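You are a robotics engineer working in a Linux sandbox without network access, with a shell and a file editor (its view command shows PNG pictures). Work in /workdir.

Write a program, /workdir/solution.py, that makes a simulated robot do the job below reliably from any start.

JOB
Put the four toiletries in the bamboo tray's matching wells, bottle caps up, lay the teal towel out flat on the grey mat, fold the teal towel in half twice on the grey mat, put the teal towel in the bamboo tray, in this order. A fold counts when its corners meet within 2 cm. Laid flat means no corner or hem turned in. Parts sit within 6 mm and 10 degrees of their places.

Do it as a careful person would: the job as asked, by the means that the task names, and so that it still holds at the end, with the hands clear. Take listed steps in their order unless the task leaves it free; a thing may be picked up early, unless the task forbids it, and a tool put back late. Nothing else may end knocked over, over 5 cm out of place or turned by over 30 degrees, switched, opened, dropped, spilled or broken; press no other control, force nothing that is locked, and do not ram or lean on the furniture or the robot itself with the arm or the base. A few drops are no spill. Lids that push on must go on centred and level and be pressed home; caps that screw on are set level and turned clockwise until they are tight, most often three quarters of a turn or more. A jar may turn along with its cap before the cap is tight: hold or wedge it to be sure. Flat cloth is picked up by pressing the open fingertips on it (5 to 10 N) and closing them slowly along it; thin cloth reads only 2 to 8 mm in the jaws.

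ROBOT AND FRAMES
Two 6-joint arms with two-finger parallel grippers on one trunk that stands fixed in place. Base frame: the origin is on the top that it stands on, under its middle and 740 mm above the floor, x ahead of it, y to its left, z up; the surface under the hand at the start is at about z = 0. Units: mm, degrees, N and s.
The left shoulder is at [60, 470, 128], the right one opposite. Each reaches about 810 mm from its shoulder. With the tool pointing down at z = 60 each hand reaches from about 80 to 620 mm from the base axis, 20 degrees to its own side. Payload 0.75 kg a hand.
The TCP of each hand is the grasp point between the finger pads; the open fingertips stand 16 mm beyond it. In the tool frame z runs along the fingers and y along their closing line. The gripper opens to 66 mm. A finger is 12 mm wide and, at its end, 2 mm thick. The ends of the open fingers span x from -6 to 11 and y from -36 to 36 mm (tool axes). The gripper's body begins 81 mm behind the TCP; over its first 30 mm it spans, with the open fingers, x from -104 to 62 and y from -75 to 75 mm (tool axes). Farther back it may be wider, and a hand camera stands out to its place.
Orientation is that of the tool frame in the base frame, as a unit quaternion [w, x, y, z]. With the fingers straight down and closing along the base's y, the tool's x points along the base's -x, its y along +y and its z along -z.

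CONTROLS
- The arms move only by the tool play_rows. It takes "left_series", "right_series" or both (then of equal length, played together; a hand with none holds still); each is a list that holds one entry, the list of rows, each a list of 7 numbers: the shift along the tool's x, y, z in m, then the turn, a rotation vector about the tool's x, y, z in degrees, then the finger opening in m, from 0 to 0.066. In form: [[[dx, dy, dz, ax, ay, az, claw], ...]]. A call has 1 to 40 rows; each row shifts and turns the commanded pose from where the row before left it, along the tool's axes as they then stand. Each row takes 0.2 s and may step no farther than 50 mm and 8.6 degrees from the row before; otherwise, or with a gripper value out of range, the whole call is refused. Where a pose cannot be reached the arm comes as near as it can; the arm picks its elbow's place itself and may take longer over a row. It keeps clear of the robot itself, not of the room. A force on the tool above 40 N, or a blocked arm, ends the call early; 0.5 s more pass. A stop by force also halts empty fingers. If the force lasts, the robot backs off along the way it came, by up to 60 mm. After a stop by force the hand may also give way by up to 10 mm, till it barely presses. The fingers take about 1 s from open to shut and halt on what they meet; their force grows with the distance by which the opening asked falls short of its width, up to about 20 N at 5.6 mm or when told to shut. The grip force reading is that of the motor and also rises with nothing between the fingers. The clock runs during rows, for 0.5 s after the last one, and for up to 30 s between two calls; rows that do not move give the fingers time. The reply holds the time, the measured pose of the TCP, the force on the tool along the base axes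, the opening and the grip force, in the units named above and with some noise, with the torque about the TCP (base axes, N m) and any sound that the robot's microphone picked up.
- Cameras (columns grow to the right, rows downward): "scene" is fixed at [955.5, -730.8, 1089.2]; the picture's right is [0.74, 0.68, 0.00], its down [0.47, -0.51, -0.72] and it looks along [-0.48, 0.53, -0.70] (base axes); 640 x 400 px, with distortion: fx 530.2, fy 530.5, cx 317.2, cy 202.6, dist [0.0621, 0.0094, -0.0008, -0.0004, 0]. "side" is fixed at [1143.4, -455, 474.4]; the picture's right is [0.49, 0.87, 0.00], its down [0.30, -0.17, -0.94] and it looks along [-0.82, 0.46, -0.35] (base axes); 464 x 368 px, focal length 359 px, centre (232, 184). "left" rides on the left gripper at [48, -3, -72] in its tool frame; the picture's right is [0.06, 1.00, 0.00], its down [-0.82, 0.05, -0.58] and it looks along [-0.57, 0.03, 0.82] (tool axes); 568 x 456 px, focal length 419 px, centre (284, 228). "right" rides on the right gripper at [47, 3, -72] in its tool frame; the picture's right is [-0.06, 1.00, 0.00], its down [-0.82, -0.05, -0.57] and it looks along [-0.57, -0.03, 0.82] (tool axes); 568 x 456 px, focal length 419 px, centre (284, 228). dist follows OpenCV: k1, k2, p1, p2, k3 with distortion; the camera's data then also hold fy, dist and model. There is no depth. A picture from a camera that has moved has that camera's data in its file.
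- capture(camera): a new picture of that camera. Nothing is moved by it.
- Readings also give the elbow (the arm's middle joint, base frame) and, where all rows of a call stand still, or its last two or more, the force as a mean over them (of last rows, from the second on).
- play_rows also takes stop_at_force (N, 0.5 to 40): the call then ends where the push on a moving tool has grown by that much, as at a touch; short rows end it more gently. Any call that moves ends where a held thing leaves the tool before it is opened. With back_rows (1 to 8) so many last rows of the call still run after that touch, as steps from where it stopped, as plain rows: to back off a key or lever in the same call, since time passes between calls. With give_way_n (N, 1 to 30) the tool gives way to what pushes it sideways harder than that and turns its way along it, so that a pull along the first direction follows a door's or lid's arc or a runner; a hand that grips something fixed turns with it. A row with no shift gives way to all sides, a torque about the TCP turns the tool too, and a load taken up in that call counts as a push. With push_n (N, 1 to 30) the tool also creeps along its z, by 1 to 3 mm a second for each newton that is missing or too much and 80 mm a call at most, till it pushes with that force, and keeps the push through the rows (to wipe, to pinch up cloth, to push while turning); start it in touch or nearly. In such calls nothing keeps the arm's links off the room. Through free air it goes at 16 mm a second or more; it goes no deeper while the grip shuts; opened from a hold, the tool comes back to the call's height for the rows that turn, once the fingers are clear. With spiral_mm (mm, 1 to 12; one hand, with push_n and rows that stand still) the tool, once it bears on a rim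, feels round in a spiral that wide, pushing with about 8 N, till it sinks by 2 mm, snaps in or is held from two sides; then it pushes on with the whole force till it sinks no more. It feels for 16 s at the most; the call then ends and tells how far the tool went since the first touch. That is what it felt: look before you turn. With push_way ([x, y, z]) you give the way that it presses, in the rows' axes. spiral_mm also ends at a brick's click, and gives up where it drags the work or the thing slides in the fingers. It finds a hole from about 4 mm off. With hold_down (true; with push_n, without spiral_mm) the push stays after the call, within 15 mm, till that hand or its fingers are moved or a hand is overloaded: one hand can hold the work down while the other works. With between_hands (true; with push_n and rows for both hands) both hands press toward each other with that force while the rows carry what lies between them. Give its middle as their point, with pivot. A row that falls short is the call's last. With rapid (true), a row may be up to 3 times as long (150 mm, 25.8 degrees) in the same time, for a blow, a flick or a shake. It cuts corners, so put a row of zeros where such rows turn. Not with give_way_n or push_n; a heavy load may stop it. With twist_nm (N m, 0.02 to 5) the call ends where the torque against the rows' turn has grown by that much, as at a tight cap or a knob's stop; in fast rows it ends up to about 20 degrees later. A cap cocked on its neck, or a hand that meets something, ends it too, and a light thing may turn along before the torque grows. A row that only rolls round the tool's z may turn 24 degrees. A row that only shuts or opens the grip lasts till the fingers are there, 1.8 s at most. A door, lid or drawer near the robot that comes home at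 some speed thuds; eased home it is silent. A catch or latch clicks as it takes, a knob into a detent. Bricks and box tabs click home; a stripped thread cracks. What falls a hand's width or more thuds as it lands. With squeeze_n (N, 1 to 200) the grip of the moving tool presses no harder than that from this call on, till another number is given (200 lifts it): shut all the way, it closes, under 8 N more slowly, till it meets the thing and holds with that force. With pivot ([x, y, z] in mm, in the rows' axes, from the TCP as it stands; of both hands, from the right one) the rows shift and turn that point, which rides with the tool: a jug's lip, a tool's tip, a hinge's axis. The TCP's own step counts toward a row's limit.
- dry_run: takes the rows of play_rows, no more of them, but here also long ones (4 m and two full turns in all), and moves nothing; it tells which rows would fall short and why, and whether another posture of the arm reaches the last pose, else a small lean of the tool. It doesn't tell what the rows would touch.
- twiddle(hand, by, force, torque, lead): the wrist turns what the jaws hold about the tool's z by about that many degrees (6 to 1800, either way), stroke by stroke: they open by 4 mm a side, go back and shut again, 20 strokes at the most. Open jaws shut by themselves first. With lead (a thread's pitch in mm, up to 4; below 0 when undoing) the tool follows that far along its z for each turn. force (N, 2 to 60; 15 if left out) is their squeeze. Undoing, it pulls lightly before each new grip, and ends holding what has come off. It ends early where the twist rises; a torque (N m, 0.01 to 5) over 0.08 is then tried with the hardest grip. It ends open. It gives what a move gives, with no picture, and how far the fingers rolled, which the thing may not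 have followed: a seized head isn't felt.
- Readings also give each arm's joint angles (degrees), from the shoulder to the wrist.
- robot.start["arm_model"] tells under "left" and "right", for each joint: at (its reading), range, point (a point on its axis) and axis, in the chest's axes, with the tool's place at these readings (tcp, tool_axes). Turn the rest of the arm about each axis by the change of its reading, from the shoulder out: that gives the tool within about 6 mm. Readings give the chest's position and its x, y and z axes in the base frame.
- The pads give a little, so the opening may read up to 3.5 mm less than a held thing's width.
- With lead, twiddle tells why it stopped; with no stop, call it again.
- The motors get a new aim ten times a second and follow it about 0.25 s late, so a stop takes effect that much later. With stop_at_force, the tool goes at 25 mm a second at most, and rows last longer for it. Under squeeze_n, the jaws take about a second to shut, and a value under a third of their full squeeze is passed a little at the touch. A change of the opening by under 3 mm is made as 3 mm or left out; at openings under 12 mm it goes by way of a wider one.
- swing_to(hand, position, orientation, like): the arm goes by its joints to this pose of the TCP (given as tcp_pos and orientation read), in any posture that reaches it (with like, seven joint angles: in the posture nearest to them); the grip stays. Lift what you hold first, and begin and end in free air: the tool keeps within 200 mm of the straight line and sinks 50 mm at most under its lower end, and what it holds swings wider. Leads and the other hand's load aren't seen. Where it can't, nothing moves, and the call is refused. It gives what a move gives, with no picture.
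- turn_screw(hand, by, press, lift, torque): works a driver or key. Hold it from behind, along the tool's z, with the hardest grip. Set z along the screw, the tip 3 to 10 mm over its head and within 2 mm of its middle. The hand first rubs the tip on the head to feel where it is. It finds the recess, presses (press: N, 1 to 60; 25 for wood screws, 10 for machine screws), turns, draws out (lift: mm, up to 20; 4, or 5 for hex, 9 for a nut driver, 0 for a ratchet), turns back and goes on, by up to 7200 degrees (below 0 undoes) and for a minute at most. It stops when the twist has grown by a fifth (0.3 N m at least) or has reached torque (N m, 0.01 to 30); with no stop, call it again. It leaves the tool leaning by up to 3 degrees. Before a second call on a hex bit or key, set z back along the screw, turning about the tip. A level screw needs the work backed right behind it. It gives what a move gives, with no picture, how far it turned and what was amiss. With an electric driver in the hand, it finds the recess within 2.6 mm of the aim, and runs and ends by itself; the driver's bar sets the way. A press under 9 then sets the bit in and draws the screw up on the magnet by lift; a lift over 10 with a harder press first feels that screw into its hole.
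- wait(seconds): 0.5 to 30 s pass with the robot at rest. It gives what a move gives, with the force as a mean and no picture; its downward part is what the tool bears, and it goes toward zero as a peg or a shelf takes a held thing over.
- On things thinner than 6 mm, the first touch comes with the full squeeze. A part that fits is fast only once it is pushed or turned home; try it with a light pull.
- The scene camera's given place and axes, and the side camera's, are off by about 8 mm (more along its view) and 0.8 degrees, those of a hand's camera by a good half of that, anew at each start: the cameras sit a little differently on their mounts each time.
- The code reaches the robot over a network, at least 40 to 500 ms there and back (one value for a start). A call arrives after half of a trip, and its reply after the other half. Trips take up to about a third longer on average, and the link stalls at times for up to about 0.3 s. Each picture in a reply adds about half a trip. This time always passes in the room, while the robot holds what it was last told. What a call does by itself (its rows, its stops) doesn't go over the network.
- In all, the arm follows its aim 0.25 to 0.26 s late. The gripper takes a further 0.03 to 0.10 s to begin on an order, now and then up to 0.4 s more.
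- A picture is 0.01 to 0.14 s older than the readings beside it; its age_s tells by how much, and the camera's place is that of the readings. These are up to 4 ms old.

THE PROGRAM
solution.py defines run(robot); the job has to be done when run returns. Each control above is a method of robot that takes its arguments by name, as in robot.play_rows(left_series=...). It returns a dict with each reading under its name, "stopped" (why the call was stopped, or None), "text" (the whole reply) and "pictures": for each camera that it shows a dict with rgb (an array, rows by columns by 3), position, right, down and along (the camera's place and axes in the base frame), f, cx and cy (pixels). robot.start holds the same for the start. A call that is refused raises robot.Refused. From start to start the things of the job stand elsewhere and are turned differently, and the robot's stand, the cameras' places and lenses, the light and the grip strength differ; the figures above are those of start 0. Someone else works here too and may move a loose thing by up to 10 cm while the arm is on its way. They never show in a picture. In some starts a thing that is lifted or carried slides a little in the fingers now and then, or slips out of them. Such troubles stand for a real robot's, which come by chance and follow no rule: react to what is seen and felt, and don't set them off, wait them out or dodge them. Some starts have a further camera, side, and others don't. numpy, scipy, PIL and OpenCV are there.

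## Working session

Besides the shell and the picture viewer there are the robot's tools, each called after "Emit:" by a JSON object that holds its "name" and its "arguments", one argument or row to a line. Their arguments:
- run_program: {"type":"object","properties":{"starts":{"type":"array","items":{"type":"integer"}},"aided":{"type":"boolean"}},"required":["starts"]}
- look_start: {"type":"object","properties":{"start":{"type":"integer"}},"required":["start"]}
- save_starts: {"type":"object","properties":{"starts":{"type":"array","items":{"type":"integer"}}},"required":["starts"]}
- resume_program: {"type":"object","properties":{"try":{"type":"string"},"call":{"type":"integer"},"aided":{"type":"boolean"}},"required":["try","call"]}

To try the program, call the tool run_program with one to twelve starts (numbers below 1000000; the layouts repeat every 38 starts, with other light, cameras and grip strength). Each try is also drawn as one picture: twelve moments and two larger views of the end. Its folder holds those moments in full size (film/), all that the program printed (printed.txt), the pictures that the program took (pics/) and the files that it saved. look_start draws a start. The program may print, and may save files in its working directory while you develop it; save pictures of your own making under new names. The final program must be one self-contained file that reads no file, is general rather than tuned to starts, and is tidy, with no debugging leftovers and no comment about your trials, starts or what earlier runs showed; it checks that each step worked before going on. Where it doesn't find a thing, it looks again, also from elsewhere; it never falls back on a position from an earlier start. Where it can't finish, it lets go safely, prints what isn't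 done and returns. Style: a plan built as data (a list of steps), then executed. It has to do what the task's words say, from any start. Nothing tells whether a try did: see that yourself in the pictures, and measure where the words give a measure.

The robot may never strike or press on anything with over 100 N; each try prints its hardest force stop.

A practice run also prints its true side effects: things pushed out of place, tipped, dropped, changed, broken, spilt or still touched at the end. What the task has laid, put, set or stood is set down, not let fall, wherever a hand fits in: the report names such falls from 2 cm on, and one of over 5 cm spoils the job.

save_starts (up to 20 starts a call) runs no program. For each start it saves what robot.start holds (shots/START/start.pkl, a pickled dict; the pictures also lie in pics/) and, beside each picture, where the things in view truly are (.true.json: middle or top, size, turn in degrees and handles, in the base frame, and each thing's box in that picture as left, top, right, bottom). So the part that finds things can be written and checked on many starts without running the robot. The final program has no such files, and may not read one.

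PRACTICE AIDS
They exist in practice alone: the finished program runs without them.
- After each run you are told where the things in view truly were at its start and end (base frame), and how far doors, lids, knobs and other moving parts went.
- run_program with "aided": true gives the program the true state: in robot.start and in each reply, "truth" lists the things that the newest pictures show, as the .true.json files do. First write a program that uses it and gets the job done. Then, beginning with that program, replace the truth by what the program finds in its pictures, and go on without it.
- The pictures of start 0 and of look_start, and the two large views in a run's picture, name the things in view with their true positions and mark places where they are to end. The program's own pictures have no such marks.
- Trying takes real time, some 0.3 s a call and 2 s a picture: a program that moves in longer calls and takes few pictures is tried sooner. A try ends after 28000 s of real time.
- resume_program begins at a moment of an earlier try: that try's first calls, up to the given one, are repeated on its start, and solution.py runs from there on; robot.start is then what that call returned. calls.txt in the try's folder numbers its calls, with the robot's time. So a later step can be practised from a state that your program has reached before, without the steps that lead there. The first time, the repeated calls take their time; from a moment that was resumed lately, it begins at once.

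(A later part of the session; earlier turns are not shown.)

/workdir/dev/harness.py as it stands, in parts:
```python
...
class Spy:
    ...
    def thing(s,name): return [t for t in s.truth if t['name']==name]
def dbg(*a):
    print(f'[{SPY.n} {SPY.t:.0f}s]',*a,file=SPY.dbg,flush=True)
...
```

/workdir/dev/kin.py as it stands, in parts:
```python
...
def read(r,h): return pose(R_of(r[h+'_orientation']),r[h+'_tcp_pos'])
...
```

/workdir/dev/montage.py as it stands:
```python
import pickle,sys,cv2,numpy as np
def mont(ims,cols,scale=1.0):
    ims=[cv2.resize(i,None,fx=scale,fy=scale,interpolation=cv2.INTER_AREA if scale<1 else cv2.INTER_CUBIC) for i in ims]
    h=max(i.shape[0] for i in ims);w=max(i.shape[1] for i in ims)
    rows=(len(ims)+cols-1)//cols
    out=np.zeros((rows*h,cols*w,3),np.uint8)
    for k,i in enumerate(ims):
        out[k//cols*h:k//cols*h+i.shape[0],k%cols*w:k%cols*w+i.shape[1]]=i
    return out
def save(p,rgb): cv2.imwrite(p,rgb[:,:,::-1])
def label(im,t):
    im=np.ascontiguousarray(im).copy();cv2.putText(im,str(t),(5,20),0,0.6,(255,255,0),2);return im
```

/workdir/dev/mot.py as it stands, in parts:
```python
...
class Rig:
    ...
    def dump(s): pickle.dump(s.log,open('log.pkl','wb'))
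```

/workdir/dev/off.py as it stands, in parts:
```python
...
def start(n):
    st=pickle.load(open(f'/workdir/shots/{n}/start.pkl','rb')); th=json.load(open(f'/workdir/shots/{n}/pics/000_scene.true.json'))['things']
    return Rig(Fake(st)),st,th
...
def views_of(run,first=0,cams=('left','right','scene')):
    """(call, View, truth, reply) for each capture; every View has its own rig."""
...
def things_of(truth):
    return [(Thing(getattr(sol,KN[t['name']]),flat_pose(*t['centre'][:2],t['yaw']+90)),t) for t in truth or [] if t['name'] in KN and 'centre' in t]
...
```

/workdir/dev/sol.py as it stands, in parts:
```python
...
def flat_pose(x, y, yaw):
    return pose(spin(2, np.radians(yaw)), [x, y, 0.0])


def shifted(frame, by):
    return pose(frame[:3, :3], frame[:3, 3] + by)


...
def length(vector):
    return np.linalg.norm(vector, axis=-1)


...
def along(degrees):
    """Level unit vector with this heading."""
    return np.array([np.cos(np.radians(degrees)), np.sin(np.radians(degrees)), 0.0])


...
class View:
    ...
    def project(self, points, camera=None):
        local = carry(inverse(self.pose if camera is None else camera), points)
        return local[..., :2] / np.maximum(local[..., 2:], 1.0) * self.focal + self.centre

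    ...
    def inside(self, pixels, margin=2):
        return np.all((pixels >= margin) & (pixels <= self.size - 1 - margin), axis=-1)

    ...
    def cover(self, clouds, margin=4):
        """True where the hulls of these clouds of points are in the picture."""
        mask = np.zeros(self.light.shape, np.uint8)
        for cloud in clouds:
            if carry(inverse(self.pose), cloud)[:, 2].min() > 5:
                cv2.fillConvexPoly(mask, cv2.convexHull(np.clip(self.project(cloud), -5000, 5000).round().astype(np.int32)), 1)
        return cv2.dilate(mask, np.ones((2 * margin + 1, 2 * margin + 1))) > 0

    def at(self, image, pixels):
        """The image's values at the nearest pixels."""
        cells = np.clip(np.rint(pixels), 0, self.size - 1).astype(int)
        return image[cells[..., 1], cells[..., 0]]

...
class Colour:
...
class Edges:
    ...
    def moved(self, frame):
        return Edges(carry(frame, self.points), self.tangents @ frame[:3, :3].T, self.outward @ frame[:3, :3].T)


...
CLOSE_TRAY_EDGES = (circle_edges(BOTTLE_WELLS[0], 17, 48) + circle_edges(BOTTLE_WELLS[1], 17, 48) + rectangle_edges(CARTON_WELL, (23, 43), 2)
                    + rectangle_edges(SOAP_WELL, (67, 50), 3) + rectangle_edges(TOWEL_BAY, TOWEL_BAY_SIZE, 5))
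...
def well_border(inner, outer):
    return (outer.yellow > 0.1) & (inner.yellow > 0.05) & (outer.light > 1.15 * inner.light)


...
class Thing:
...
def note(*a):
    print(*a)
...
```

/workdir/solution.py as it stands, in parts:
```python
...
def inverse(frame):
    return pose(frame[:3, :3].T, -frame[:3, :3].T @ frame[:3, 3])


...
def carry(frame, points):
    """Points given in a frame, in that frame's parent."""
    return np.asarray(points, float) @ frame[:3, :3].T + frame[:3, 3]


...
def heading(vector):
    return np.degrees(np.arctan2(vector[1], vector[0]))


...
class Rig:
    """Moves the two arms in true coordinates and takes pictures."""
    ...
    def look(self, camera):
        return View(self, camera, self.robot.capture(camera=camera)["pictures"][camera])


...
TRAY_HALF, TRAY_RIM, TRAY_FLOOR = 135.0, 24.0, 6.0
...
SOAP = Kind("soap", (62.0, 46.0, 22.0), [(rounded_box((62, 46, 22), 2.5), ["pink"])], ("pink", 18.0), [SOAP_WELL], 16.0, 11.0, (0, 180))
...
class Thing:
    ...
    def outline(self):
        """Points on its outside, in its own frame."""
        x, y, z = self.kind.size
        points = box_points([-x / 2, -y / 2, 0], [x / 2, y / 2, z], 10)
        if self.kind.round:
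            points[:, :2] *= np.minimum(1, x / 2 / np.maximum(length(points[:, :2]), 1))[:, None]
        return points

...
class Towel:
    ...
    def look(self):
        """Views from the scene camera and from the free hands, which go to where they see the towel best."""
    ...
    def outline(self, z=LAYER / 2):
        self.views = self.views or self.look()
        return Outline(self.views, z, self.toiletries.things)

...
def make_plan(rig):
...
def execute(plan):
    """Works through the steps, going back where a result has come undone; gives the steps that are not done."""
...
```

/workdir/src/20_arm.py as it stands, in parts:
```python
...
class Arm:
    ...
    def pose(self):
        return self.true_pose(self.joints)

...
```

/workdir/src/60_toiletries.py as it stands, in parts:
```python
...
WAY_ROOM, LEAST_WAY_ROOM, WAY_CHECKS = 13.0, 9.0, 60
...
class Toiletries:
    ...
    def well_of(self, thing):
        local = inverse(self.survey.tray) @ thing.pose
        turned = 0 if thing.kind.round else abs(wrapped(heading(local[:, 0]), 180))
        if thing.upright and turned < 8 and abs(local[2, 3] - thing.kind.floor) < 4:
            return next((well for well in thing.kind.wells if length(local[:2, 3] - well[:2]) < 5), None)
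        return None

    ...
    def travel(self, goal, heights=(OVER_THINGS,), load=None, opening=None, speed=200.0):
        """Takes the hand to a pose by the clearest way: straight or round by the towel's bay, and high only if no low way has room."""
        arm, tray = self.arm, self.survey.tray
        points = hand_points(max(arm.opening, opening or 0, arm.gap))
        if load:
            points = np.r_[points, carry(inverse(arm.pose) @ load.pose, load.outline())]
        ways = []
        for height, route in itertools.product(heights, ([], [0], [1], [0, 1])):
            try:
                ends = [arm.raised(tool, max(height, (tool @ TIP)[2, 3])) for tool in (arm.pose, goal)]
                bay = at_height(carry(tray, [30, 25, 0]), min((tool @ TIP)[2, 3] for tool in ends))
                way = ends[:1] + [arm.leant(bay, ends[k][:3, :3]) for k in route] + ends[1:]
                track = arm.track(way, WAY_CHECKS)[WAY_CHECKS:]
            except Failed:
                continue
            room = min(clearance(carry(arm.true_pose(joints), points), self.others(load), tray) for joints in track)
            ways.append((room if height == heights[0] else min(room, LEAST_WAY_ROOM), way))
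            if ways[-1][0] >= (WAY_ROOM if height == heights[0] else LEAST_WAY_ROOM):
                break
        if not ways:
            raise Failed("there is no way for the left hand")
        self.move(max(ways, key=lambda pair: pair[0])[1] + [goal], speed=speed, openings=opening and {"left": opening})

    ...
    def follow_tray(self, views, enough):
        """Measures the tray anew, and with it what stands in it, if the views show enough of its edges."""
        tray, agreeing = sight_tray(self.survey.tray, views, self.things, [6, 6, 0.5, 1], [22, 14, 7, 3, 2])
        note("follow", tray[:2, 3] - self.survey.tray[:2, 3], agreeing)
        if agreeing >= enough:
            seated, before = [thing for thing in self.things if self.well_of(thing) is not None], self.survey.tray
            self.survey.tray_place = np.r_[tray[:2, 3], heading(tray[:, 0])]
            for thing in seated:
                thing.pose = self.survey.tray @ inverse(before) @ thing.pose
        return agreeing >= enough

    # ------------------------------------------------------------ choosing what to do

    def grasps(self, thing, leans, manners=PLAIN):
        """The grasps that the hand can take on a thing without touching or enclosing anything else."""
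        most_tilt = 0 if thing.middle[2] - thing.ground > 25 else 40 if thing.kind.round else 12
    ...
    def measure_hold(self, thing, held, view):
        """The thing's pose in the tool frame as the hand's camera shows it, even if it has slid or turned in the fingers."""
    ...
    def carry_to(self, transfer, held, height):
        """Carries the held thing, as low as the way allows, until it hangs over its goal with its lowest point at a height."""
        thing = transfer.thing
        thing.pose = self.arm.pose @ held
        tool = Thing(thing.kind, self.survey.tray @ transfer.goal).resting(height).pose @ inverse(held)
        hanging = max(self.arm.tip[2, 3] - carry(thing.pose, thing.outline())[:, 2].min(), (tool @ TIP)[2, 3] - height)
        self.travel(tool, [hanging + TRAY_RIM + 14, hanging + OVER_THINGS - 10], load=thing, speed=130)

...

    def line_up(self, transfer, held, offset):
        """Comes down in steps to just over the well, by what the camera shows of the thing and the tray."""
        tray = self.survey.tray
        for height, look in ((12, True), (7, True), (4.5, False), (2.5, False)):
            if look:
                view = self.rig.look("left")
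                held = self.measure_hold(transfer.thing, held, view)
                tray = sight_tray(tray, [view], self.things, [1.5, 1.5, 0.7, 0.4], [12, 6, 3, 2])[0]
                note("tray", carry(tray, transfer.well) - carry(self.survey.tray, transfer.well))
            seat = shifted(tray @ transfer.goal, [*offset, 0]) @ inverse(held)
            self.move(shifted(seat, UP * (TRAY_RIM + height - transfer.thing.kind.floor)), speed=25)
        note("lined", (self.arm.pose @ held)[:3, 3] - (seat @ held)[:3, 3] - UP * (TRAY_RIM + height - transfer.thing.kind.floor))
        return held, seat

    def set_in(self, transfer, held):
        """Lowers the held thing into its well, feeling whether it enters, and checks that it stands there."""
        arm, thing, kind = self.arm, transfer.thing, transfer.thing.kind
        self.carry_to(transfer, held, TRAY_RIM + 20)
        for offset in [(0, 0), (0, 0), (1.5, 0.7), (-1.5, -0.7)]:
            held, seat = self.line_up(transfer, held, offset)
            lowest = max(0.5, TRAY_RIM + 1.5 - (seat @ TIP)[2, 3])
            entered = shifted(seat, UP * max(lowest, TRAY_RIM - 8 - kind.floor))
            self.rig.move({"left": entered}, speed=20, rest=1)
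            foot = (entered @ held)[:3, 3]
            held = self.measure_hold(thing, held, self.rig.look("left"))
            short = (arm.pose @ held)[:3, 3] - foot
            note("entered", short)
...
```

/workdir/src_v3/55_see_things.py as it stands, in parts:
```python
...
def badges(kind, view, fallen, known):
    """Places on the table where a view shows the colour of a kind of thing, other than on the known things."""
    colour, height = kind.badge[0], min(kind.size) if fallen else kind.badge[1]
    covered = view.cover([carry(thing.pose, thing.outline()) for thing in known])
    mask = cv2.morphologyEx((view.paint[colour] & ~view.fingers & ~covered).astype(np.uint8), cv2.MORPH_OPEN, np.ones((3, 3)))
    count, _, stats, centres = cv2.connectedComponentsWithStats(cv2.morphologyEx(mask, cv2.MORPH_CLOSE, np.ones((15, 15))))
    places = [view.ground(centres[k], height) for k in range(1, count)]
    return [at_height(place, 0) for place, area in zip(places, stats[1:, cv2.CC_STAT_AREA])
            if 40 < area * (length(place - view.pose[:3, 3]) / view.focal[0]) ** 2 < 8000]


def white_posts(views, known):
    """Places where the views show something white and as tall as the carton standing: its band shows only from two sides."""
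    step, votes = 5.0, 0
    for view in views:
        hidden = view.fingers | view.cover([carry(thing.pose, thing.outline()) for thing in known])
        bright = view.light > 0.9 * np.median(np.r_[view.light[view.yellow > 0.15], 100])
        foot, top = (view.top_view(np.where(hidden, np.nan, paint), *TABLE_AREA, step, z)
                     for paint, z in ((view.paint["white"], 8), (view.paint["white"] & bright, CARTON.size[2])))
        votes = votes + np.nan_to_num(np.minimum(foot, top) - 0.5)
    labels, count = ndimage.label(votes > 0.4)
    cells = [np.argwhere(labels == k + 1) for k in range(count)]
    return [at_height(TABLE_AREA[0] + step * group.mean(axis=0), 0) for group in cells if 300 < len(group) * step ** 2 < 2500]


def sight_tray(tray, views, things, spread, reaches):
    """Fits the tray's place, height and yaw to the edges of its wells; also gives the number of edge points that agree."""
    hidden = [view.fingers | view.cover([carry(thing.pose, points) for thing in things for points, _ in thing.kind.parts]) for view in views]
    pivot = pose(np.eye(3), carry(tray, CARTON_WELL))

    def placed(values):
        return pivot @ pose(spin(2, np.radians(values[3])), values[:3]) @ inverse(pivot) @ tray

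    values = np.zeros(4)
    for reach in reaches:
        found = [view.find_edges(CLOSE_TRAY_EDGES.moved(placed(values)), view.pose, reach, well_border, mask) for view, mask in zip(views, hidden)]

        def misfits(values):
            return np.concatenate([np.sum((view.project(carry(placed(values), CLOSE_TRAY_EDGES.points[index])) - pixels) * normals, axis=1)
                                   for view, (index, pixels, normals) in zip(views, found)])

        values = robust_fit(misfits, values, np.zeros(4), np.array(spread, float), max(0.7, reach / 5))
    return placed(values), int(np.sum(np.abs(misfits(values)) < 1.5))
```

```bash
cd /workdir && python3 - <<'E'
p='src/60_toiletries.py'; s=open(p).read()
s=s.replace('''            ways.append((room if height == heights[0] else min(room, LEAST_WAY_ROOM), way))
            if ways[-1][0] >= (WAY_ROOM if height == heights[0] else LEAST_WAY_ROOM):
''','''            enough = WAY_ROOM if height == heights[0] else LEAST_WAY_ROOM
            ways.append((min(room, enough), way))
            if room >= enough:
''')
s=s.replace("carry(tray, [30, 25, 0])","carry(tray, [10, 25, 0])")
open(p,'w').write(s)
E
sed -n 56,80p src/60_toiletries.py; python3 dev/build.py && cp sol_v3.py solution.py && (timeout 560 python3 dev/chk_routes.py $(seq 0 37) > /tmp/r1.txt & timeout 560 python3 dev/chk_routes.py $(seq 5000 5019) > /tmp/r2.txt; wait; cat /tmp/r1.txt /tmp/r2.txt)
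```

```text
    # ------------------------------------------------------------ moving among them

    def travel(self, goal, heights=(OVER_THINGS,), load=None, opening=None, speed=200.0):
        """Takes the hand to a pose by the clearest way: straight or round by the towel's bay, and high only if no low way has room."""
        arm, tray = self.arm, self.survey.tray
        points = hand_points(max(arm.opening, opening or 0, arm.gap))
        if load:
            points = np.r_[points, carry(inverse(arm.pose) @ load.pose, load.outline())]
        ways = []
        for height, route in itertools.product(heights, ([], [0], [1], [0, 1])):
            try:
                ends = [arm.raised(tool, max(height, (tool @ TIP)[2, 3])) for tool in (arm.pose, goal)]
                bay = at_height(carry(tray, [10, 25, 0]), min((tool @ TIP)[2, 3] for tool in ends))
                way = ends[:1] + [arm.leant(bay, ends[k][:3, :3]) for k in route] + ends[1:]
                track = arm.track(way, WAY_CHECKS)[WAY_CHECKS:]
            except Failed:
                continue
            room = min(clearance(carry(arm.true_pose(joints), points), self.others(load), tray) for joints in track)
            enough = WAY_ROOM if height == heights[0] else LEAST_WAY_ROOM
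            ways.append((min(room, enough), way))
            if room >= enough:
                break
        if not ways:
            raise Failed("there is no way for the left hand")
        self.move(max(ways, key=lambda pair: pair[0])[1] + [goal], speed=speed, openings=opening and {"left": opening})
loaded 156 room<6 0 <8 0 <10 0 <12 0 detours 56 high 10 time [0.11 0.65]
empty 156 room<6 0 <8 0 <10 0 <12 0 detours 0 high 38 time [0.06 0.34]
['31', True, 12.4, 191.4, 27.3, 1, 70.0, 0.2, 'shampoo']
['15', True, 12.9, 205.3, 27.3, 1, 70.0, 0.4, 'shampoo']
['29', True, 13.0, 187.9, 27.7, 0, 70.0, 0.0, 'shampoo']
['3', True, 13.1, 188.5, 28.3, 1, 70.0, 0.1, 'shampoo']
['21', True, 13.2, 186.0, 27.7, 1, 70.0, 0.1, 'shampoo']
['8', True, 13.2, 60.2, 80.1, 0, 70.0, 0.0, 'shampoo']
['4', True, 13.4, 53.7, 207.6, 0, 70.0, 0.0, 'shampoo']
['13', True, 13.5, 37.4, 67.1, 0, 70.0, 0.0, 'shampoo']
['2', True, 14.1, 150.5, 28.3, 1, 70.0, 0.1, 'shampoo']
['22', True, 14.5, 195.0, 27.3, 0, 70.0, 0.6, 'shampoo']
['37', True, 14.6, 53.5, 80.1, 0, 70.0, 0.0, 'shampoo']
['0', True, 14.7, 185.7, 27.7, 1, 70.0, 0.1, 'shampoo']
['17', True, 14.9, 178.0, 27.7, 1, 70.0, 0.1, 'shampoo']
['30', True, 15.1, 92.5, 67.1, 0, 70.0, 0.0, 'shampoo']
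loaded 83 room<6 0 <8 0 <10 0 <12 0 detours 29 high 7 time [0.12 0.65]
empty 83 room<6 0 <8 0 <10 0 <12 0 detours 0 high 20 time [0.06 0.36]
['5009', True, 12.4, 191.4, 27.3, 1, 70.0, 0.2, 'shampoo']
['5007', True, 13.0, 187.9, 27.7, 0, 70.0, 0.0, 'shampoo']
['5019', True, 13.1, 188.5, 28.3, 1, 70.0, 0.1, 'shampoo']
['5018', True, 14.1, 150.1, 28.3, 1, 70.0, 0.1, 'shampoo']
['5000', True, 14.5, 195.0, 27.3, 0, 70.0, 0.6, 'shampoo']
['5015', True, 14.6, 53.5, 80.1, 0, 70.0, 0.0, 'shampoo']
['5016', True, 14.7, 185.7, 27.7, 1, 70.0, 0.1, 'shampoo']
['5008', True, 15.1, 92.5, 67.1, 0, 70.0, 0.0, 'shampoo']
['5014', True, 15.3, 164.5, 27.3, 0, 70.0, 0.0, 'shampoo']
['5003', True, 16.2, 31.9, 27.3, 0, 70.0, 0.0, 'shampoo']
['5017', True, 16.6, 183.9, 27.7, 0, 70.0, 0.4, 'shampoo']
['5013', True, 16.8, 205.9, 27.7, 1, 70.0, 0.1, 'shampoo']
['5008', True, 17.2, 194.8, 27.3, 1, 70.0, 0.2, 'shampoo']
['5015', True, 17.2, 227.6, 27.3, 1, 70.0, 0.1, 'shampoo']
```

```bash
cd /workdir && cat > dev/chk_strayed.py <<'E'
import sys,re,time; sys.path.insert(0,'/workdir/dev')
from off import *
rng=np.random.default_rng(0)
def counts(tray,view,things):
    hidden = view.fingers | view.cover([carry(thing.pose, points) for thing in things for points, _ in thing.kind.parts])
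    steps=np.arange(-45,45.1,1.5); shifts=np.stack(np.meshgrid(steps,steps,[0]),-1).reshape(-1,3)
    e=CLOSE_TRAY_EDGES.moved(tray)
    px=[view.project(e.points+side*1.2*e.outward+shifts[:,None]) for side in (-1,1)]
    seen=np.all([view.inside(p)&~view.at(hidden,p) for p in px],0)
    c=(well_border(*[Colour(*[view.at(im,p) for im in (view.light,view.yellow,view.red)]) for p in px])&seen).sum(1)
    near=length(shifts)<5
    return c[near].max(),c[~near].max(),shifts[~near][c[~near].argmax()]
out=[]
for run in sys.argv[1:]:
    try: d=pickle.load(open(run+'/cal.pkl','rb'))
    except Exception: continue
    txt=open(run+'/dbg.txt').read(); calls=[int(m) for m in re.findall(r'\[(\d+) \d+s\] tray ',txt)][::2]
    V={v[0]:v for v in views_of(run,22,('left',)) if v[0] in calls}
    tray=flat_pose(*d['tray'])
    for c in calls:
        i,v,t,r=V[c]; T=[]
        for th,tt in things_of(t):
            th.pose[2,3]=tt['centre'][2]-th.kind.size[2]/2; T.append(th)
        held=min(T,key=lambda th:length(th.middle-v.arm.pose[:3,3])); t0=time.time()
        a=counts(tray,v,T); dt=time.time()-t0; b=[]
        for m in (10,20,35):
            s=m*along(rng.uniform(0,360)); b.append(counts(shifted(tray,s),v,[th if th is held else Thing(th.kind,shifted(th.pose,s)) for th in T])[:2])
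        out.append((held.kind.name,a[:2],b)); print(run[5:],c,held.kind.name,[int(x) for x in a[:2]],np.array(b).tolist(),round(dt,2),flush=True)
pickle.dump(out,open('/tmp/strayed_%s.pkl'%sys.argv[1][5:8],'wb'))
E
(timeout 500 python3 dev/chk_strayed.py runs/039_* > /tmp/s1.txt 2>&1 & timeout 500 python3 dev/chk_strayed.py runs/035_* > /tmp/s2.txt 2>&1; wait); sort -k3,3 -s /tmp/s1.txt /tmp/s2.txt
```

```text
039_start62 60 shampoo [110, 40] [[33, 110], [36, 110], [6, 109]] 0.29
039_start62 80 shampoo [83, 49] [[45, 83], [7, 84], [5, 74]] 0.28
039_start63 41 shampoo [119, 46] [[24, 120], [17, 121], [15, 120]] 0.3
039_start63 61 shampoo [86, 67] [[32, 85], [15, 86], [12, 68]] 0.31
039_start64 81 shampoo [68, 25] [[14, 70], [7, 63], [3, 72]] 0.31
039_start64 101 shampoo [43, 20] [[12, 41], [17, 43], [1, 38]] 0.33
039_start65 81 shampoo [66, 24] [[15, 65], [6, 69], [3, 62]] 0.32
039_start65 101 shampoo [20, 12] [[6, 19], [7, 20], [1, 13]] 0.33
039_start66 61 shampoo [61, 33] [[16, 76], [5, 67], [1, 77]] 0.33
039_start66 81 shampoo [40, 17] [[7, 58], [2, 55], [4, 61]] 0.4
039_start67 81 shampoo [17, 16] [[8, 40], [1, 19], [2, 39]] 0.34
039_start67 101 shampoo [30, 17] [[5, 31], [3, 18], [3, 32]] 0.34
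039_start68 61 shampoo [80, 28] [[26, 80], [8, 71], [16, 90]] 0.31
039_start68 101 shampoo [28, 13] [[10, 29], [10, 16], [2, 29]] 0.33
039_start69 61 shampoo [51, 23] [[22, 56], [2, 62], [11, 69]] 0.33
039_start69 101 shampoo [30, 14] [[5, 32], [13, 31], [2, 31]] 0.33
039_start70 61 shampoo [37, 20] [[12, 38], [18, 39], [7, 27]] 0.31
039_start70 101 shampoo [36, 15] [[15, 36], [5, 42], [1, 31]] 0.31
039_start71 80 shampoo [62, 29] [[24, 60], [21, 74], [18, 86]] 0.32
039_start71 100 shampoo [44, 22] [[8, 43], [17, 44], [0, 33]] 0.37
039_start72 81 shampoo [88, 35] [[22, 89], [22, 92], [1, 89]] 0.31
039_start72 101 shampoo [26, 12] [[4, 24], [0, 24], [0, 10]] 0.32
039_start73 81 shampoo [105, 39] [[34, 105], [6, 103], [10, 89]] 0.31
039_start73 101 shampoo [43, 20] [[17, 46], [5, 44], [1, 27]] 0.31
035_start50 41 shampoo [74, 26] [[13, 71], [8, 71], [4, 72]] 0.3
035_start50 61 shampoo [13, 11] [[7, 8], [3, 12], [1, 11]] 0.29
035_start51 81 shampoo [73, 28] [[24, 78], [10, 71], [3, 74]] 0.35
035_start51 101 shampoo [43, 19] [[5, 39], [6, 41], [2, 43]] 0.3
035_start52 81 shampoo [76, 29] [[30, 78], [4, 71], [0, 79]] 0.31
035_start52 101 shampoo [38, 18] [[8, 38], [15, 38], [1, 37]] 0.33
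035_start53 81 shampoo [67, 24] [[13, 67], [6, 67], [4, 59]] 0.31
035_start53 101 shampoo [8, 10] [[4, 11], [3, 11], [0, 10]] 0.38
035_start54 61 shampoo [105, 39] [[36, 107], [9, 107], [5, 101]] 0.31
035_start54 101 shampoo [10, 13] [[6, 17], [5, 15], [0, 17]] 0.34
035_start55 61 shampoo [73, 28] [[12, 72], [6, 71], [2, 67]] 0.32
035_start55 101 shampoo [31, 14] [[5, 30], [4, 24], [3, 31]] 0.36
035_start56 41 shampoo [125, 71] [[65, 114], [51, 132], [44, 106]] 0.42
035_start56 81 shampoo [27, 19] [[18, 26], [15, 27], [9, 23]] 0.33
035_start57 81 shampoo [69, 25] [[14, 69], [13, 71], [4, 70]] 0.34
035_start57 101 shampoo [9, 13] [[2, 19], [9, 12], [4, 9]] 0.36
035_start58 61 shampoo [83, 38] [[27, 83], [9, 70], [15, 84]] 0.31
035_start58 81 shampoo [19, 11] [[7, 23], [5, 13], [1, 24]] 0.33
035_start59 81 shampoo [45, 16] [[12, 45], [5, 46], [3, 46]] 0.32
035_start59 101 shampoo [14, 12] [[1, 15], [0, 13], [3, 17]] 0.32
035_start60 61 shampoo [115, 59] [[25, 125], [32, 105], [1, 121]] 0.3
035_start60 114 shampoo [34, 19] [[8, 37], [6, 36], [2, 25]] 0.3
035_start61 81 shampoo [69, 26] [[13, 68], [10, 69], [5, 71]] 0.33
035_start61 101 shampoo [38, 19] [[16, 35], [3, 39], [1, 12]] 0.33
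039_start62 100 soap [2, 2] [[0, 2], [1, 2], [0, 2]] 0.29
039_start63 81 soap [0, 1] [[0, 2], [0, 2], [0, 2]] 0.32
039_start64 41 soap [3, 3] [[0, 3], [2, 3], [2, 4]] 0.38
039_start65 41 soap [0, 3] [[1, 1], [0, 1], [1, 2]] 0.38
039_start66 41 soap [14, 15] [[8, 13], [1, 14], [3, 14]] 0.37
039_start67 61 soap [1, 1] [[0, 1], [0, 2], [0, 3]] 0.32
039_start68 81 soap [28, 24] [[15, 29], [3, 27], [7, 32]] 0.33
039_start69 41 soap [19, 16] [[4, 20], [12, 19], [1, 20]] 0.38
039_start70 41 soap [1, 2] [[1, 2], [0, 1], [1, 1]] 0.37
039_start71 60 soap [4, 6] [[2, 3], [1, 3], [1, 3]] 0.4
039_start72 41 soap [5, 5] [[0, 4], [1, 5], [1, 6]] 0.3
039_start73 41 soap [6, 9] [[2, 8], [7, 8], [1, 8]] 0.32
035_start50 101 soap [6, 13] [[1, 13], [1, 16], [3, 14]] 0.3
035_start51 41 soap [23, 14] [[2, 23], [3, 25], [5, 23]] 0.38
035_start52 41 soap [2, 6] [[1, 6], [4, 5], [1, 3]] 0.33
035_start53 41 soap [1, 1] [[1, 2], [0, 2], [0, 2]] 0.36
035_start54 81 soap [22, 15] [[15, 21], [0, 23], [1, 22]] 0.34
035_start55 81 soap [18, 15] [[5, 15], [2, 33], [1, 10]] 0.33
035_start56 61 soap [1, 4] [[1, 4], [2, 3], [1, 2]] 0.33
035_start57 41 soap [3, 3] [[3, 6], [1, 4], [0, 8]] 0.33
035_start58 101 soap [1, 3] [[1, 3], [0, 1], [1, 3]] 0.33
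035_start58 110 soap [1, 5] [[1, 2], [0, 4], [0, 3]] 0.32
035_start59 61 soap [24, 15] [[12, 22], [10, 21], [2, 11]] 0.33
035_start60 41 soap [0, 1] [[0, 1], [0, 0], [0, 0]] 0.3
035_start61 41 soap [2, 3] [[2, 3], [0, 3], [0, 3]] 0.36
039_start62 133 toothpaste [42, 28] [[24, 46], [6, 53], [11, 43]] 0.29
039_start63 114 toothpaste [38, 25] [[2, 40], [2, 49], [3, 48]] 0.31
039_start64 61 toothpaste [49, 21] [[12, 68], [11, 54], [4, 58]] 0.34
039_start65 61 toothpaste [62, 26] [[12, 52], [13, 68], [4, 70]] 0.31
039_start66 114 toothpaste [40, 29] [[25, 39], [29, 37], [4, 39]] 0.33
039_start67 41 toothpaste [131, 83] [[42, 129], [5, 130], [11, 129]] 0.37
039_start68 41 toothpaste [153, 67] [[67, 155], [41, 151], [35, 140]] 0.46
039_start69 81 toothpaste [65, 29] [[29, 89], [16, 85], [8, 73]] 0.33
039_start70 81 toothpaste [64, 43] [[23, 74], [2, 71], [0, 61]] 0.33
039_start71 120 toothpaste [38, 19] [[7, 36], [5, 55], [3, 30]] 0.33
039_start72 61 toothpaste [97, 59] [[43, 97], [6, 104], [8, 114]] 0.3
039_start73 61 toothpaste [124, 62] [[48, 107], [6, 125], [6, 118]] 0.33
035_start50 81 toothpaste [40, 32] [[4, 41], [9, 24], [5, 40]] 0.3
035_start51 61 toothpaste [108, 39] [[34, 102], [9, 115], [9, 109]] 0.31
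035_start52 61 toothpaste [68, 35] [[31, 75], [8, 69], [4, 73]] 0.32
035_start53 61 toothpaste [70, 28] [[14, 57], [11, 63], [3, 63]] 0.3
035_start54 41 toothpaste [184, 100] [[94, 184], [24, 185], [11, 184]] 0.32
035_start55 41 toothpaste [112, 50] [[47, 113], [11, 114], [7, 116]] 0.32
035_start56 101 toothpaste [35, 29] [[9, 36], [8, 35], [1, 36]] 0.37
035_start57 61 toothpaste [82, 31] [[28, 93], [5, 85], [2, 91]] 0.32
035_start58 41 toothpaste [163, 93] [[18, 159], [65, 160], [12, 162]] 0.36
035_start59 41 toothpaste [176, 98] [[103, 177], [34, 174], [71, 174]] 0.34
035_start60 81 toothpaste [93, 53] [[14, 90], [10, 110], [10, 105]] 0.3
035_start61 61 toothpaste [81, 39] [[31, 96], [7, 71], [6, 84]] 0.39
```

```bash
cd /workdir && python3 - <<'E'
p='src/55_see_things.py'; s=open(p).read()
s=s.replace('''def sight_tray(tray, views, things, spread, reaches):
    """Fits the tray's place, height and yaw to the edges of its wells; also gives the number of edge points that agree."""
    hidden = [view.fingers | view.cover([carry(thing.pose, points) for thing in things for points, _ in thing.kind.parts]) for view in views]
''','''def covered(view, things):
    """True where the fingers or the things hide what lies behind them."""
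    return view.fingers | view.cover([carry(thing.pose, points) for thing in things for points, _ in thing.kind.parts])


def tray_shift(tray, view, things):
    """How far from its known place a close view shows the tray; zero unless its edges fit clearly better there."""
    steps, edges, hidden = np.linspace(-45, 45, 61), CLOSE_TRAY_EDGES.moved(tray), covered(view, things)
    shifts = np.stack(np.meshgrid(steps, steps, [0]), axis=-1).reshape(-1, 3)
    sides = [view.project(edges.points + side * edges.outward + shifts[:, None]) for side in (-1.2, 1.2)]
    seen = np.all([view.inside(pixels) & ~view.at(hidden, pixels) for pixels in sides], axis=0)
    inner, outer = (Colour(*(view.at(image, pixels) for image in (view.light, view.yellow, view.red))) for pixels in sides)
    counts = np.sum(well_border(inner, outer) & seen, axis=1)
    return shifts[counts.argmax()] * (counts.max() > 1.5 * counts[length(shifts) < 5].max() + 14)


def sight_tray(tray, views, things, spread, reaches):
    """Fits the tray's place, height and yaw to the edges of its wells; also gives the number of edge points that agree."""
    hidden = [covered(view, things) for view in views]
''')
s=s.replace('''    covered = view.cover([carry(thing.pose, thing.outline()) for thing in known])
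    mask = cv2.morphologyEx((view.paint[colour] & ~view.fingers & ~covered).astype(np.uint8), cv2.MORPH_OPEN, np.ones((3, 3)))''','''    hidden = view.fingers | view.cover([carry(thing.pose, thing.outline()) for thing in known])
    mask = cv2.morphologyEx((view.paint[colour] & ~hidden).astype(np.uint8), cv2.MORPH_OPEN, np.ones((3, 3)))''')
open(p,'w').write(s)
p='src/60_toiletries.py'; s=open(p).read()
s=s.replace('''        if agreeing >= enough:
            seated, before = [thing for thing in self.things if self.well_of(thing) is not None], self.survey.tray
            self.survey.tray_place = np.r_[tray[:2, 3], heading(tray[:, 0])]
            for thing in seated:
                thing.pose = self.survey.tray @ inverse(before) @ thing.pose
        return agreeing >= enough
''','''        if agreeing >= enough:
            self.tray_is_at(tray)
        return agreeing >= enough

    def tray_is_at(self, tray):
        """Takes the tray, and with it what stands in it, to be at a new place."""
        seated, before = [thing for thing in self.things if self.well_of(thing) is not None], self.survey.tray
        self.survey.tray_place = np.r_[tray[:2, 3], heading(tray[:, 0])]
        for thing in seated:
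            thing.pose = self.survey.tray @ inverse(before) @ thing.pose
''')
s=s.replace('''"""Measures the tray anew, and with it what stands in it, if the views show enough of its edges."""''','''"""Measures the tray anew if the views show enough of its edges."""''')
s=s.replace('''    def line_up(self, transfer, held, offset):''','''    def bring_over_well(self, transfer, held):
        """Carries the held thing to over its well, and after the tray if that has been moved meanwhile."""
        for _ in range(3):
            self.carry_to(transfer, held, TRAY_RIM + 20)
            view = self.rig.look("left")
            held = self.measure_hold(transfer.thing, held, view)
            shift = tray_shift(self.survey.tray, view, self.things)
            if not shift.any():
                break
            note("SHIFT", shift)
            self.tray_is_at(shifted(self.survey.tray, shift))
            self.stale = True
        return held

    def line_up(self, transfer, held, offset):''')
s=s.replace('''        self.carry_to(transfer, held, TRAY_RIM + 20)
        for offset in''','''        held = self.bring_over_well(transfer, held)
        for offset in''')
open(p,'w').write(s)
E
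grep -n "covered" src/*.py; python3 dev/build.py && python3 dev/lint.py; cp sol_v3.py solution.py
cat > dev/chk_strayed2.py <<'E'
import sys,re,time; sys.path.insert(0,'/workdir/dev')
from off import *
rng=np.random.default_rng(1); false=n=0; res=[]
for run in sys.argv[1:]:
    try: d=pickle.load(open(run+'/cal.pkl','rb'))
    except Exception: continue
    txt=open(run+'/dbg.txt').read(); calls=[int(m) for m in re.findall(r'\[(\d+) \d+s\] tray ',txt)]
    V={v[0]:v for v in views_of(run,22,('left',)) if v[0] in calls}
    tray=flat_pose(*d['tray'])
    for k,c in enumerate(calls):
        i,v,t,r=V[c]; T=[]
        for th,tt in things_of(t):
            th.pose[2,3]=tt['centre'][2]-th.kind.size[2]/2; T.append(th)
        held=min(T,key=lambda th:length(th.middle-v.arm.pose[:3,3]))
        a=tray_shift(tray,v,T); n+=1; false+=a.any()
        if a.any(): print('FALSE',run,c,a)
        for m in (10,20,35)[:3*(k%2==0)]:
            s=m*along(rng.uniform(0,360)); f=tray_shift(shifted(tray,s),v,[th if th is held else Thing(th.kind,shifted(th.pose,s)) for th in T])
            res.append((held.kind.name,m,f.any(),length(f+s)))
print(n,'views',false,'false')
for k in ('shampoo','toothpaste','soap'):
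    R=[r for r in res if r[0]==k]; print(k,len(R),'found',sum(r[2] for r in R),'errors>3',[round(r[3]) for r in R if r[2] and r[3]>3])
E
(timeout 550 python3 dev/chk_strayed2.py runs/039_* runs/033_start1* > /tmp/s1.txt 2>&1 & timeout 550 python3 dev/chk_strayed2.py runs/035_* runs/033_start[02-9]*  > /tmp/s2.txt 2>&1; wait); cat /tmp/s1.txt /tmp/s2.txt
```

```text
src/55_see_things.py:166:def covered(view, things):
src/55_see_things.py:173:    steps, edges, hidden = np.linspace(-45, 45, 61), CLOSE_TRAY_EDGES.moved(tray), covered(view, things)
src/55_see_things.py:184:    hidden = [covered(view, things) for view in views]
src/85_towel.py:107:        """Moves, with their promise, that hang the towel up by an uncovered long edge and spread it on the mat."""
undefined set()
2125 lines
128 views 0 false
shampoo 96 found 83 errors>3 [20]
toothpaste 48 found 46 errors>3 [57]
soap 48 found 6 errors>3 [51, 52, 34]
164 views 0 false
shampoo 120 found 79 errors>3 [56, 5, 15, 40, 5, 6]
toothpaste 63 found 60 errors>3 []
soap 63 found 10 errors>3 [54, 53, 53, 52, 41]
```

```bash
cd /workdir && sed -i 's/\.max() + 14)$/.max() + 24)/' src/55_see_things.py && grep -n "max() + 24" src/55_see_things.py && python3 dev/build.py; cp sol_v3.py solution.py; (timeout 550 python3 dev/chk_strayed2.py runs/039_* runs/033_start1* > /tmp/s1.txt 2>&1 & timeout 550 python3 dev/chk_strayed2.py runs/035_* runs/033_start[02-9]*  > /tmp/s2.txt 2>&1; wait); cat /tmp/s1.txt /tmp/s2.txt
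cat > dev/exp_s1.py <<'E'
class Over(Exception): pass
def step_note(plan): return ''
def run(robot):
    robot=Spy(robot); g=Rig(robot); robot.rig=g
    try:
        plan=make_plan(g)[:2]; X=plan[1].act.__self__; real=X.bring_over_well; rng=np.random.default_rng(int(abs(robot.start['left_tcp_pos'][0])*10)); n=[0]
        def wrong(transfer,held):
            # the estimate is put off, as if the tray had been moved since it was last seen
            if transfer.thing.kind is not SOAP and n[0]<2:
                n[0]+=1; s=rng.uniform(12,22)*along(rng.uniform(50,130)); dbg('PUT OFF',s,transfer.thing.kind.name); X.tray_is_at(shifted(X.survey.tray,s))
            return real(transfer,held)
        X.bring_over_well=wrong
        dbg('LEFT',[s.name for s in execute(plan)])
    except Exception: dbg(_tb.format_exc())
E
python3 dev/build.py dev/exp_s1.py
```

```text
179:    return shifts[counts.argmax()] * (counts.max() > 1.5 * counts[length(shifts) < 5].max() + 24)
128 views 0 false
shampoo 96 found 64 errors>3 []
toothpaste 48 found 42 errors>3 [57]
soap 48 found 1 errors>3 []
164 views 0 false
shampoo 120 found 62 errors>3 [15]
toothpaste 63 found 56 errors>3 []
soap 63 found 2 errors>3 []
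```

Emit:
{"name": "run_program", "arguments": {
  "starts": [1063,34,15],
  "aided": true
}}

```text
start 1063: the program ran to its end; ended at 195 s after 144 calls; force stops 0; side effects: none; picture: runs/050_start1063/film.png
truly, at the start (base frame, mm): boxed soap middle [582.0, 243.0, 11.0], turned 155.0 degrees; toothpaste carton middle [584.0, 319.0, 38.0], turned 86.0 degrees; little shampoo bottle middle [595.0, 397.0, 39.0], turned 160.0 degrees; little shampoo bottle middle [604.0, 491.0, 39.0], turned 48.0 degrees; teal towel middle [414.0, -447.0, 21.0], its own corners [[432.0, -490.0, 3.0], [335.0, -526.0, 5.0], [414.0, -295.0, 5.0], [553.0, -458.0, 3.0]], 33% lying open; grey mat top [435.0, -80.0, 0.0], turned 90.0 degrees; bamboo tray top [388.0, 341.0, 6.0], turned 90.0 degrees; bamboo tray middle [388.0, 310.0, 12.0], turned 90.0 degrees
truly, at the end (base frame, mm): boxed soap middle [472.0, 209.0, 27.0], turned 90.0 degrees; toothpaste carton middle [396.0, 209.0, 44.0], turned 90.0 degrees; little shampoo bottle middle [288.0, 208.0, 45.0], turned 116.0 degrees; little shampoo bottle middle [343.0, 208.0, 45.0], turned 45.0 degrees; teal towel middle [414.0, -447.0, 21.0], its own corners [[432.0, -490.0, 3.0], [335.0, -526.0, 5.0], [414.0, -295.0, 5.0], [553.0, -458.0, 3.0]], 33% lying open; grey mat top [435.0, -80.0, 0.0], turned 90.0 degrees; bamboo tray top [388.0, 341.0, 6.0], turned 90.0 degrees; bamboo tray middle [388.0, 310.0, 12.0], turned 90.0 degrees
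done: find the mat and the tray
done: put the toiletries in their wells

start 34: the program ran to its end; ended at 204 s after 144 calls; force stops 0; side effects: none; picture: runs/050_start34/film.png
truly, at the start (base frame, mm): boxed soap middle [579.0, 219.0, 11.0], turned 159.0 degrees; toothpaste carton middle [553.0, 474.0, 38.0], turned -91.0 degrees; little shampoo bottle middle [588.0, 563.0, 39.0], turned 42.0 degrees; little shampoo bottle middle [632.0, 361.0, 39.0], turned 108.0 degrees; teal towel middle [395.0, -310.0, 20.0], its own corners [[423.0, -337.0, 3.0], [349.0, -417.0, 13.0], [347.0, -190.0, 3.0], [532.0, -260.0, 3.0]], 33% lying open; grey mat top [435.0, -30.0, 0.0], turned 90.0 degrees; bamboo tray top [388.0, 391.0, 6.0], turned 90.0 degrees; bamboo tray middle [388.0, 360.0, 12.0], turned 90.0 degrees
truly, at the end (base frame, mm): boxed soap middle [471.0, 258.0, 27.0], turned 90.0 degrees; toothpaste carton middle [396.0, 259.0, 44.0], turned -90.0 degrees; little shampoo bottle middle [342.0, 257.0, 45.0], turned -49.0 degrees; little shampoo bottle middle [287.0, 259.0, 45.0], turned 93.0 degrees; teal towel middle [395.0, -310.0, 20.0], its own corners [[423.0, -337.0, 3.0], [349.0, -417.0, 13.0], [347.0, -190.0, 3.0], [532.0, -260.0, 3.0]], 33% lying open; grey mat top [435.0, -30.0, 0.0], turned 90.0 degrees; bamboo tray top [388.0, 391.0, 6.0], turned 90.0 degrees; bamboo tray middle [388.0, 360.0, 12.0], turned 90.0 degrees
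done: find the mat and the tray
done: put the toiletries in their wells

start 15: the program ran to its end; ended at 400 s after 280 calls; force stops 0; side effects: none; picture: runs/050_start15/film.png
truly, at the start (base frame, mm): boxed soap middle [558.0, 245.0, 11.0], turned 129.0 degrees; toothpaste carton middle [535.0, 377.0, 38.0], turned -65.0 degrees; little shampoo bottle middle [541.0, 574.0, 39.0], turned -134.0 degrees; little shampoo bottle middle [551.0, 453.0, 39.0], turned -52.0 degrees; teal towel middle [368.0, -375.0, 20.0], its own corners [[407.0, -400.0, 3.0], [326.0, -482.0, 14.0], [319.0, -255.0, 3.0], [500.0, -320.0, 3.0]], 32% lying open; grey mat top [385.0, -30.0, 0.0], turned 90.0 degrees; bamboo tray top [338.0, 391.0, 6.0], turned 90.0 degrees; bamboo tray middle [338.0, 360.0, 12.0], turned 90.0 degrees
truly, at the end (base frame, mm): boxed soap middle [423.0, 258.0, 27.0], turned 90.0 degrees; toothpaste carton middle [347.0, 259.0, 44.0], turned -89.0 degrees; little shampoo bottle middle [293.0, 258.0, 45.0], turned 136.0 degrees; little shampoo bottle middle [237.0, 258.0, 45.0], turned -116.0 degrees; teal towel middle [368.0, -375.0, 20.0], its own corners [[407.0, -400.0, 3.0], [326.0, -482.0, 14.0], [319.0, -255.0, 3.0], [500.0, -320.0, 3.0]], 32% lying open; grey mat top [385.0, -30.0, 0.0], turned 90.0 degrees; bamboo tray top [339.0, 390.0, 6.0], turned 90.0 degrees; bamboo tray middle [339.0, 359.0, 12.0], turned 90.0 degrees
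done: find the mat and the tray
put the toiletries in their wells: the shampoo does not go into its well
put the toiletries in their wells: the shampoo does not go into its well
done: put the toiletries in their wells
```

```bash
cd /workdir && cp sol_v3.py solution.py; for d in runs/050_*; do echo == $d; grep -h "PUT\|SHIFT\|FAILED\|STOP\|entered\|seated\|LEFT\|found\|Error" $d/dbg.txt | cut -c1-200; done
```

```text
== runs/050_start1063
[36 45s] found shampoo [596. 400.  39.] 1.0 False shampoo [606. 494.  39.] 1.0 False soap [583. 246.  11.] 1.0 False toothpaste [584. 322.  38.] 1.0 False
[42 58s] PUT OFF [-6.9 12.6  0. ] toothpaste
[44 61s] SHIFT [  6. -12.   0.]
[54 71s] entered [1.1 0.3 0.4]
[59 77s] seated [-0.3 -0.4  0.2] [-0.2  0.   0.1] 0.94
[69 92s] found toothpaste [397. 212.  45.] 1.0 True shampoo [596. 401.  39.] 1.0 False shampoo [606. 495.  38.] 1.0 False soap [582. 247.  11.] 1.0 False
[85 115s] entered [-0.2 -0.4  1.2]
[90 121s] seated [-1.2  0.3  0.6] [ 0.  -0.1  0.3] 1.0
[96 132s] PUT OFF [-0.2 15.5  0. ] shampoo
[98 137s] SHIFT [  0. -15.   0.]
[108 147s] entered [-0.1 -0.3 -0.6]
[113 153s] seated [ 0.4 -0.5  0.7] [0.1 1.2 0.2] 1.0
[123 165s] found shampoo [288. 211.  46.] 1.0 True soap [472. 212.  27.] 1.0 True toothpaste [397. 212.  46.] 1.0 True shampoo [607. 495.  38.] 1.0 False
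[139 189s] entered [-0.7 -0.7  1.3]
[144 195s] seated [-1.9 -0.5  0.6] [0.  1.4 0.1] 1.0
[144 195s] LEFT []
== runs/050_start15
[36 46s] found shampoo [536. 576.  38.] 1.0 False shampoo [545. 455.  39.] 1.0 False soap [553. 247.  11.] 1.0 False toothpaste [529. 378.  38.] 1.0 False
[52 70s] entered [0.3 0.8 1. ]
[57 76s] seated [ 0.2 -0.  -0. ] [0.2 0.2 0.1] 1.0
[63 88s] PUT OFF [ 2.3 12.5  0. ] toothpaste
[65 92s] SHIFT [ -3.  -13.5   0. ]
[75 102s] entered [-0.4 -1.2 -0.1]
[80 108s] seated [-0.1  0.8 -0.5] [0.1 0.1 0.8] 0.93
[90 122s] found soap [418. 260.  27.] 1.0 True toothpaste [343. 260.  44.] 1.0 True shampoo [536. 576.  39.] 1.0 False shampoo [546. 455.  39.] 1.0 False
[96 134s] PUT OFF [-9.9 19.3  0. ] shampoo
[106 147s] entered [ 2.1 -2.6  7.5]
[115 156s] entered [ 1.7 -3.3  7.7]
[124 166s] entered [ 1.9 -2.8  7.7]
[133 175s] entered [ 2.4 -3.5  7.6]
[141 188s] FAILED the shampoo does not go into its well
[164 227s] found toothpaste [343. 267.  43.] 1.0 True shampoo [312. 111.  39.] 1.0 False shampoo [535. 575.  39.] 1.0 False soap [418. 260.  27.] 1.0 False
[180 260s] entered [ 1.1 -1.6  7.8]
[189 269s] entered [ 1.9 -2.1  7.6]
[198 278s] entered [ 1.8 -2.4  7.6]
[207 288s] entered [ 1.7 -3.7  7.8]
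[215 300s] FAILED the shampoo does not go into its well
[238 336s] found soap [419. 259.  27.] 1.0 True toothpaste [343. 260.  43.] 1.0 True shampoo [312. 111.  39.] 1.0 False shampoo [535. 575.  39.] 1.0 False
[254 360s] entered [-2.2 -1.   0.5]
[259 366s] seated [-0.3 -0.4 -0.2] [0.  0.7 0.4] 1.0
[275 394s] entered [-0.2 -0.   0.5]
[280 400s] seated [ 1.2 -0.  -0.3] [ 0.3 -0.8  0.3] 1.0
[280 400s] LEFT []
== runs/050_start34
[36 45s] found shampoo [634. 359.  40.] 1.0 False shampoo [592. 564.  39.] 1.0 False soap [580. 217.  11.] 1.0 False toothpaste [555. 473.  38.] 1.0 False
[52 71s] entered [-0.3 -0.9  1.2]
[57 77s] seated [-1.5 -0.6  1.2] [ 0.3 -0.  -0.4] 1.0
[63 88s] PUT OFF [11.8 17.4  0. ] toothpaste
[65 92s] SHIFT [-12. -18.   0.]
[75 102s] entered [0.5 0.7 0. ]
[80 108s] seated [-0.7 -0.8  0.5] [-0.4 -0.3 -0.8] 1.0
[90 123s] found soap [472. 258.  27.] 1.0 True toothpaste [397. 259.  46.] 1.0 True shampoo [633. 358.  41.] 1.0 False shampoo [592. 563.  39.] 1.0 False
[96 135s] PUT OFF [ 9.6 18.2  0. ] shampoo
[98 140s] SHIFT [-10.5 -18.    0. ]
[108 150s] entered [-0.   0.4 -0.1]
[113 156s] seated [ 1.5 -1.9  0.7] [-1.5 -0.2 -0.3] 1.0
[123 170s] found shampoo [286. 259.  46.] 1.0 True soap [471. 257.  27.] 1.0 True toothpaste [396. 258.  46.] 1.0 True shampoo [591. 564.  39.] 1.0 False
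[139 198s] entered [1.5 0.4 0.8]
[144 204s] seated [ 0.6 -0.6  0.6] [ 0.6 -0.9 -0.5] 1.0
[144 204s] LEFT []
```

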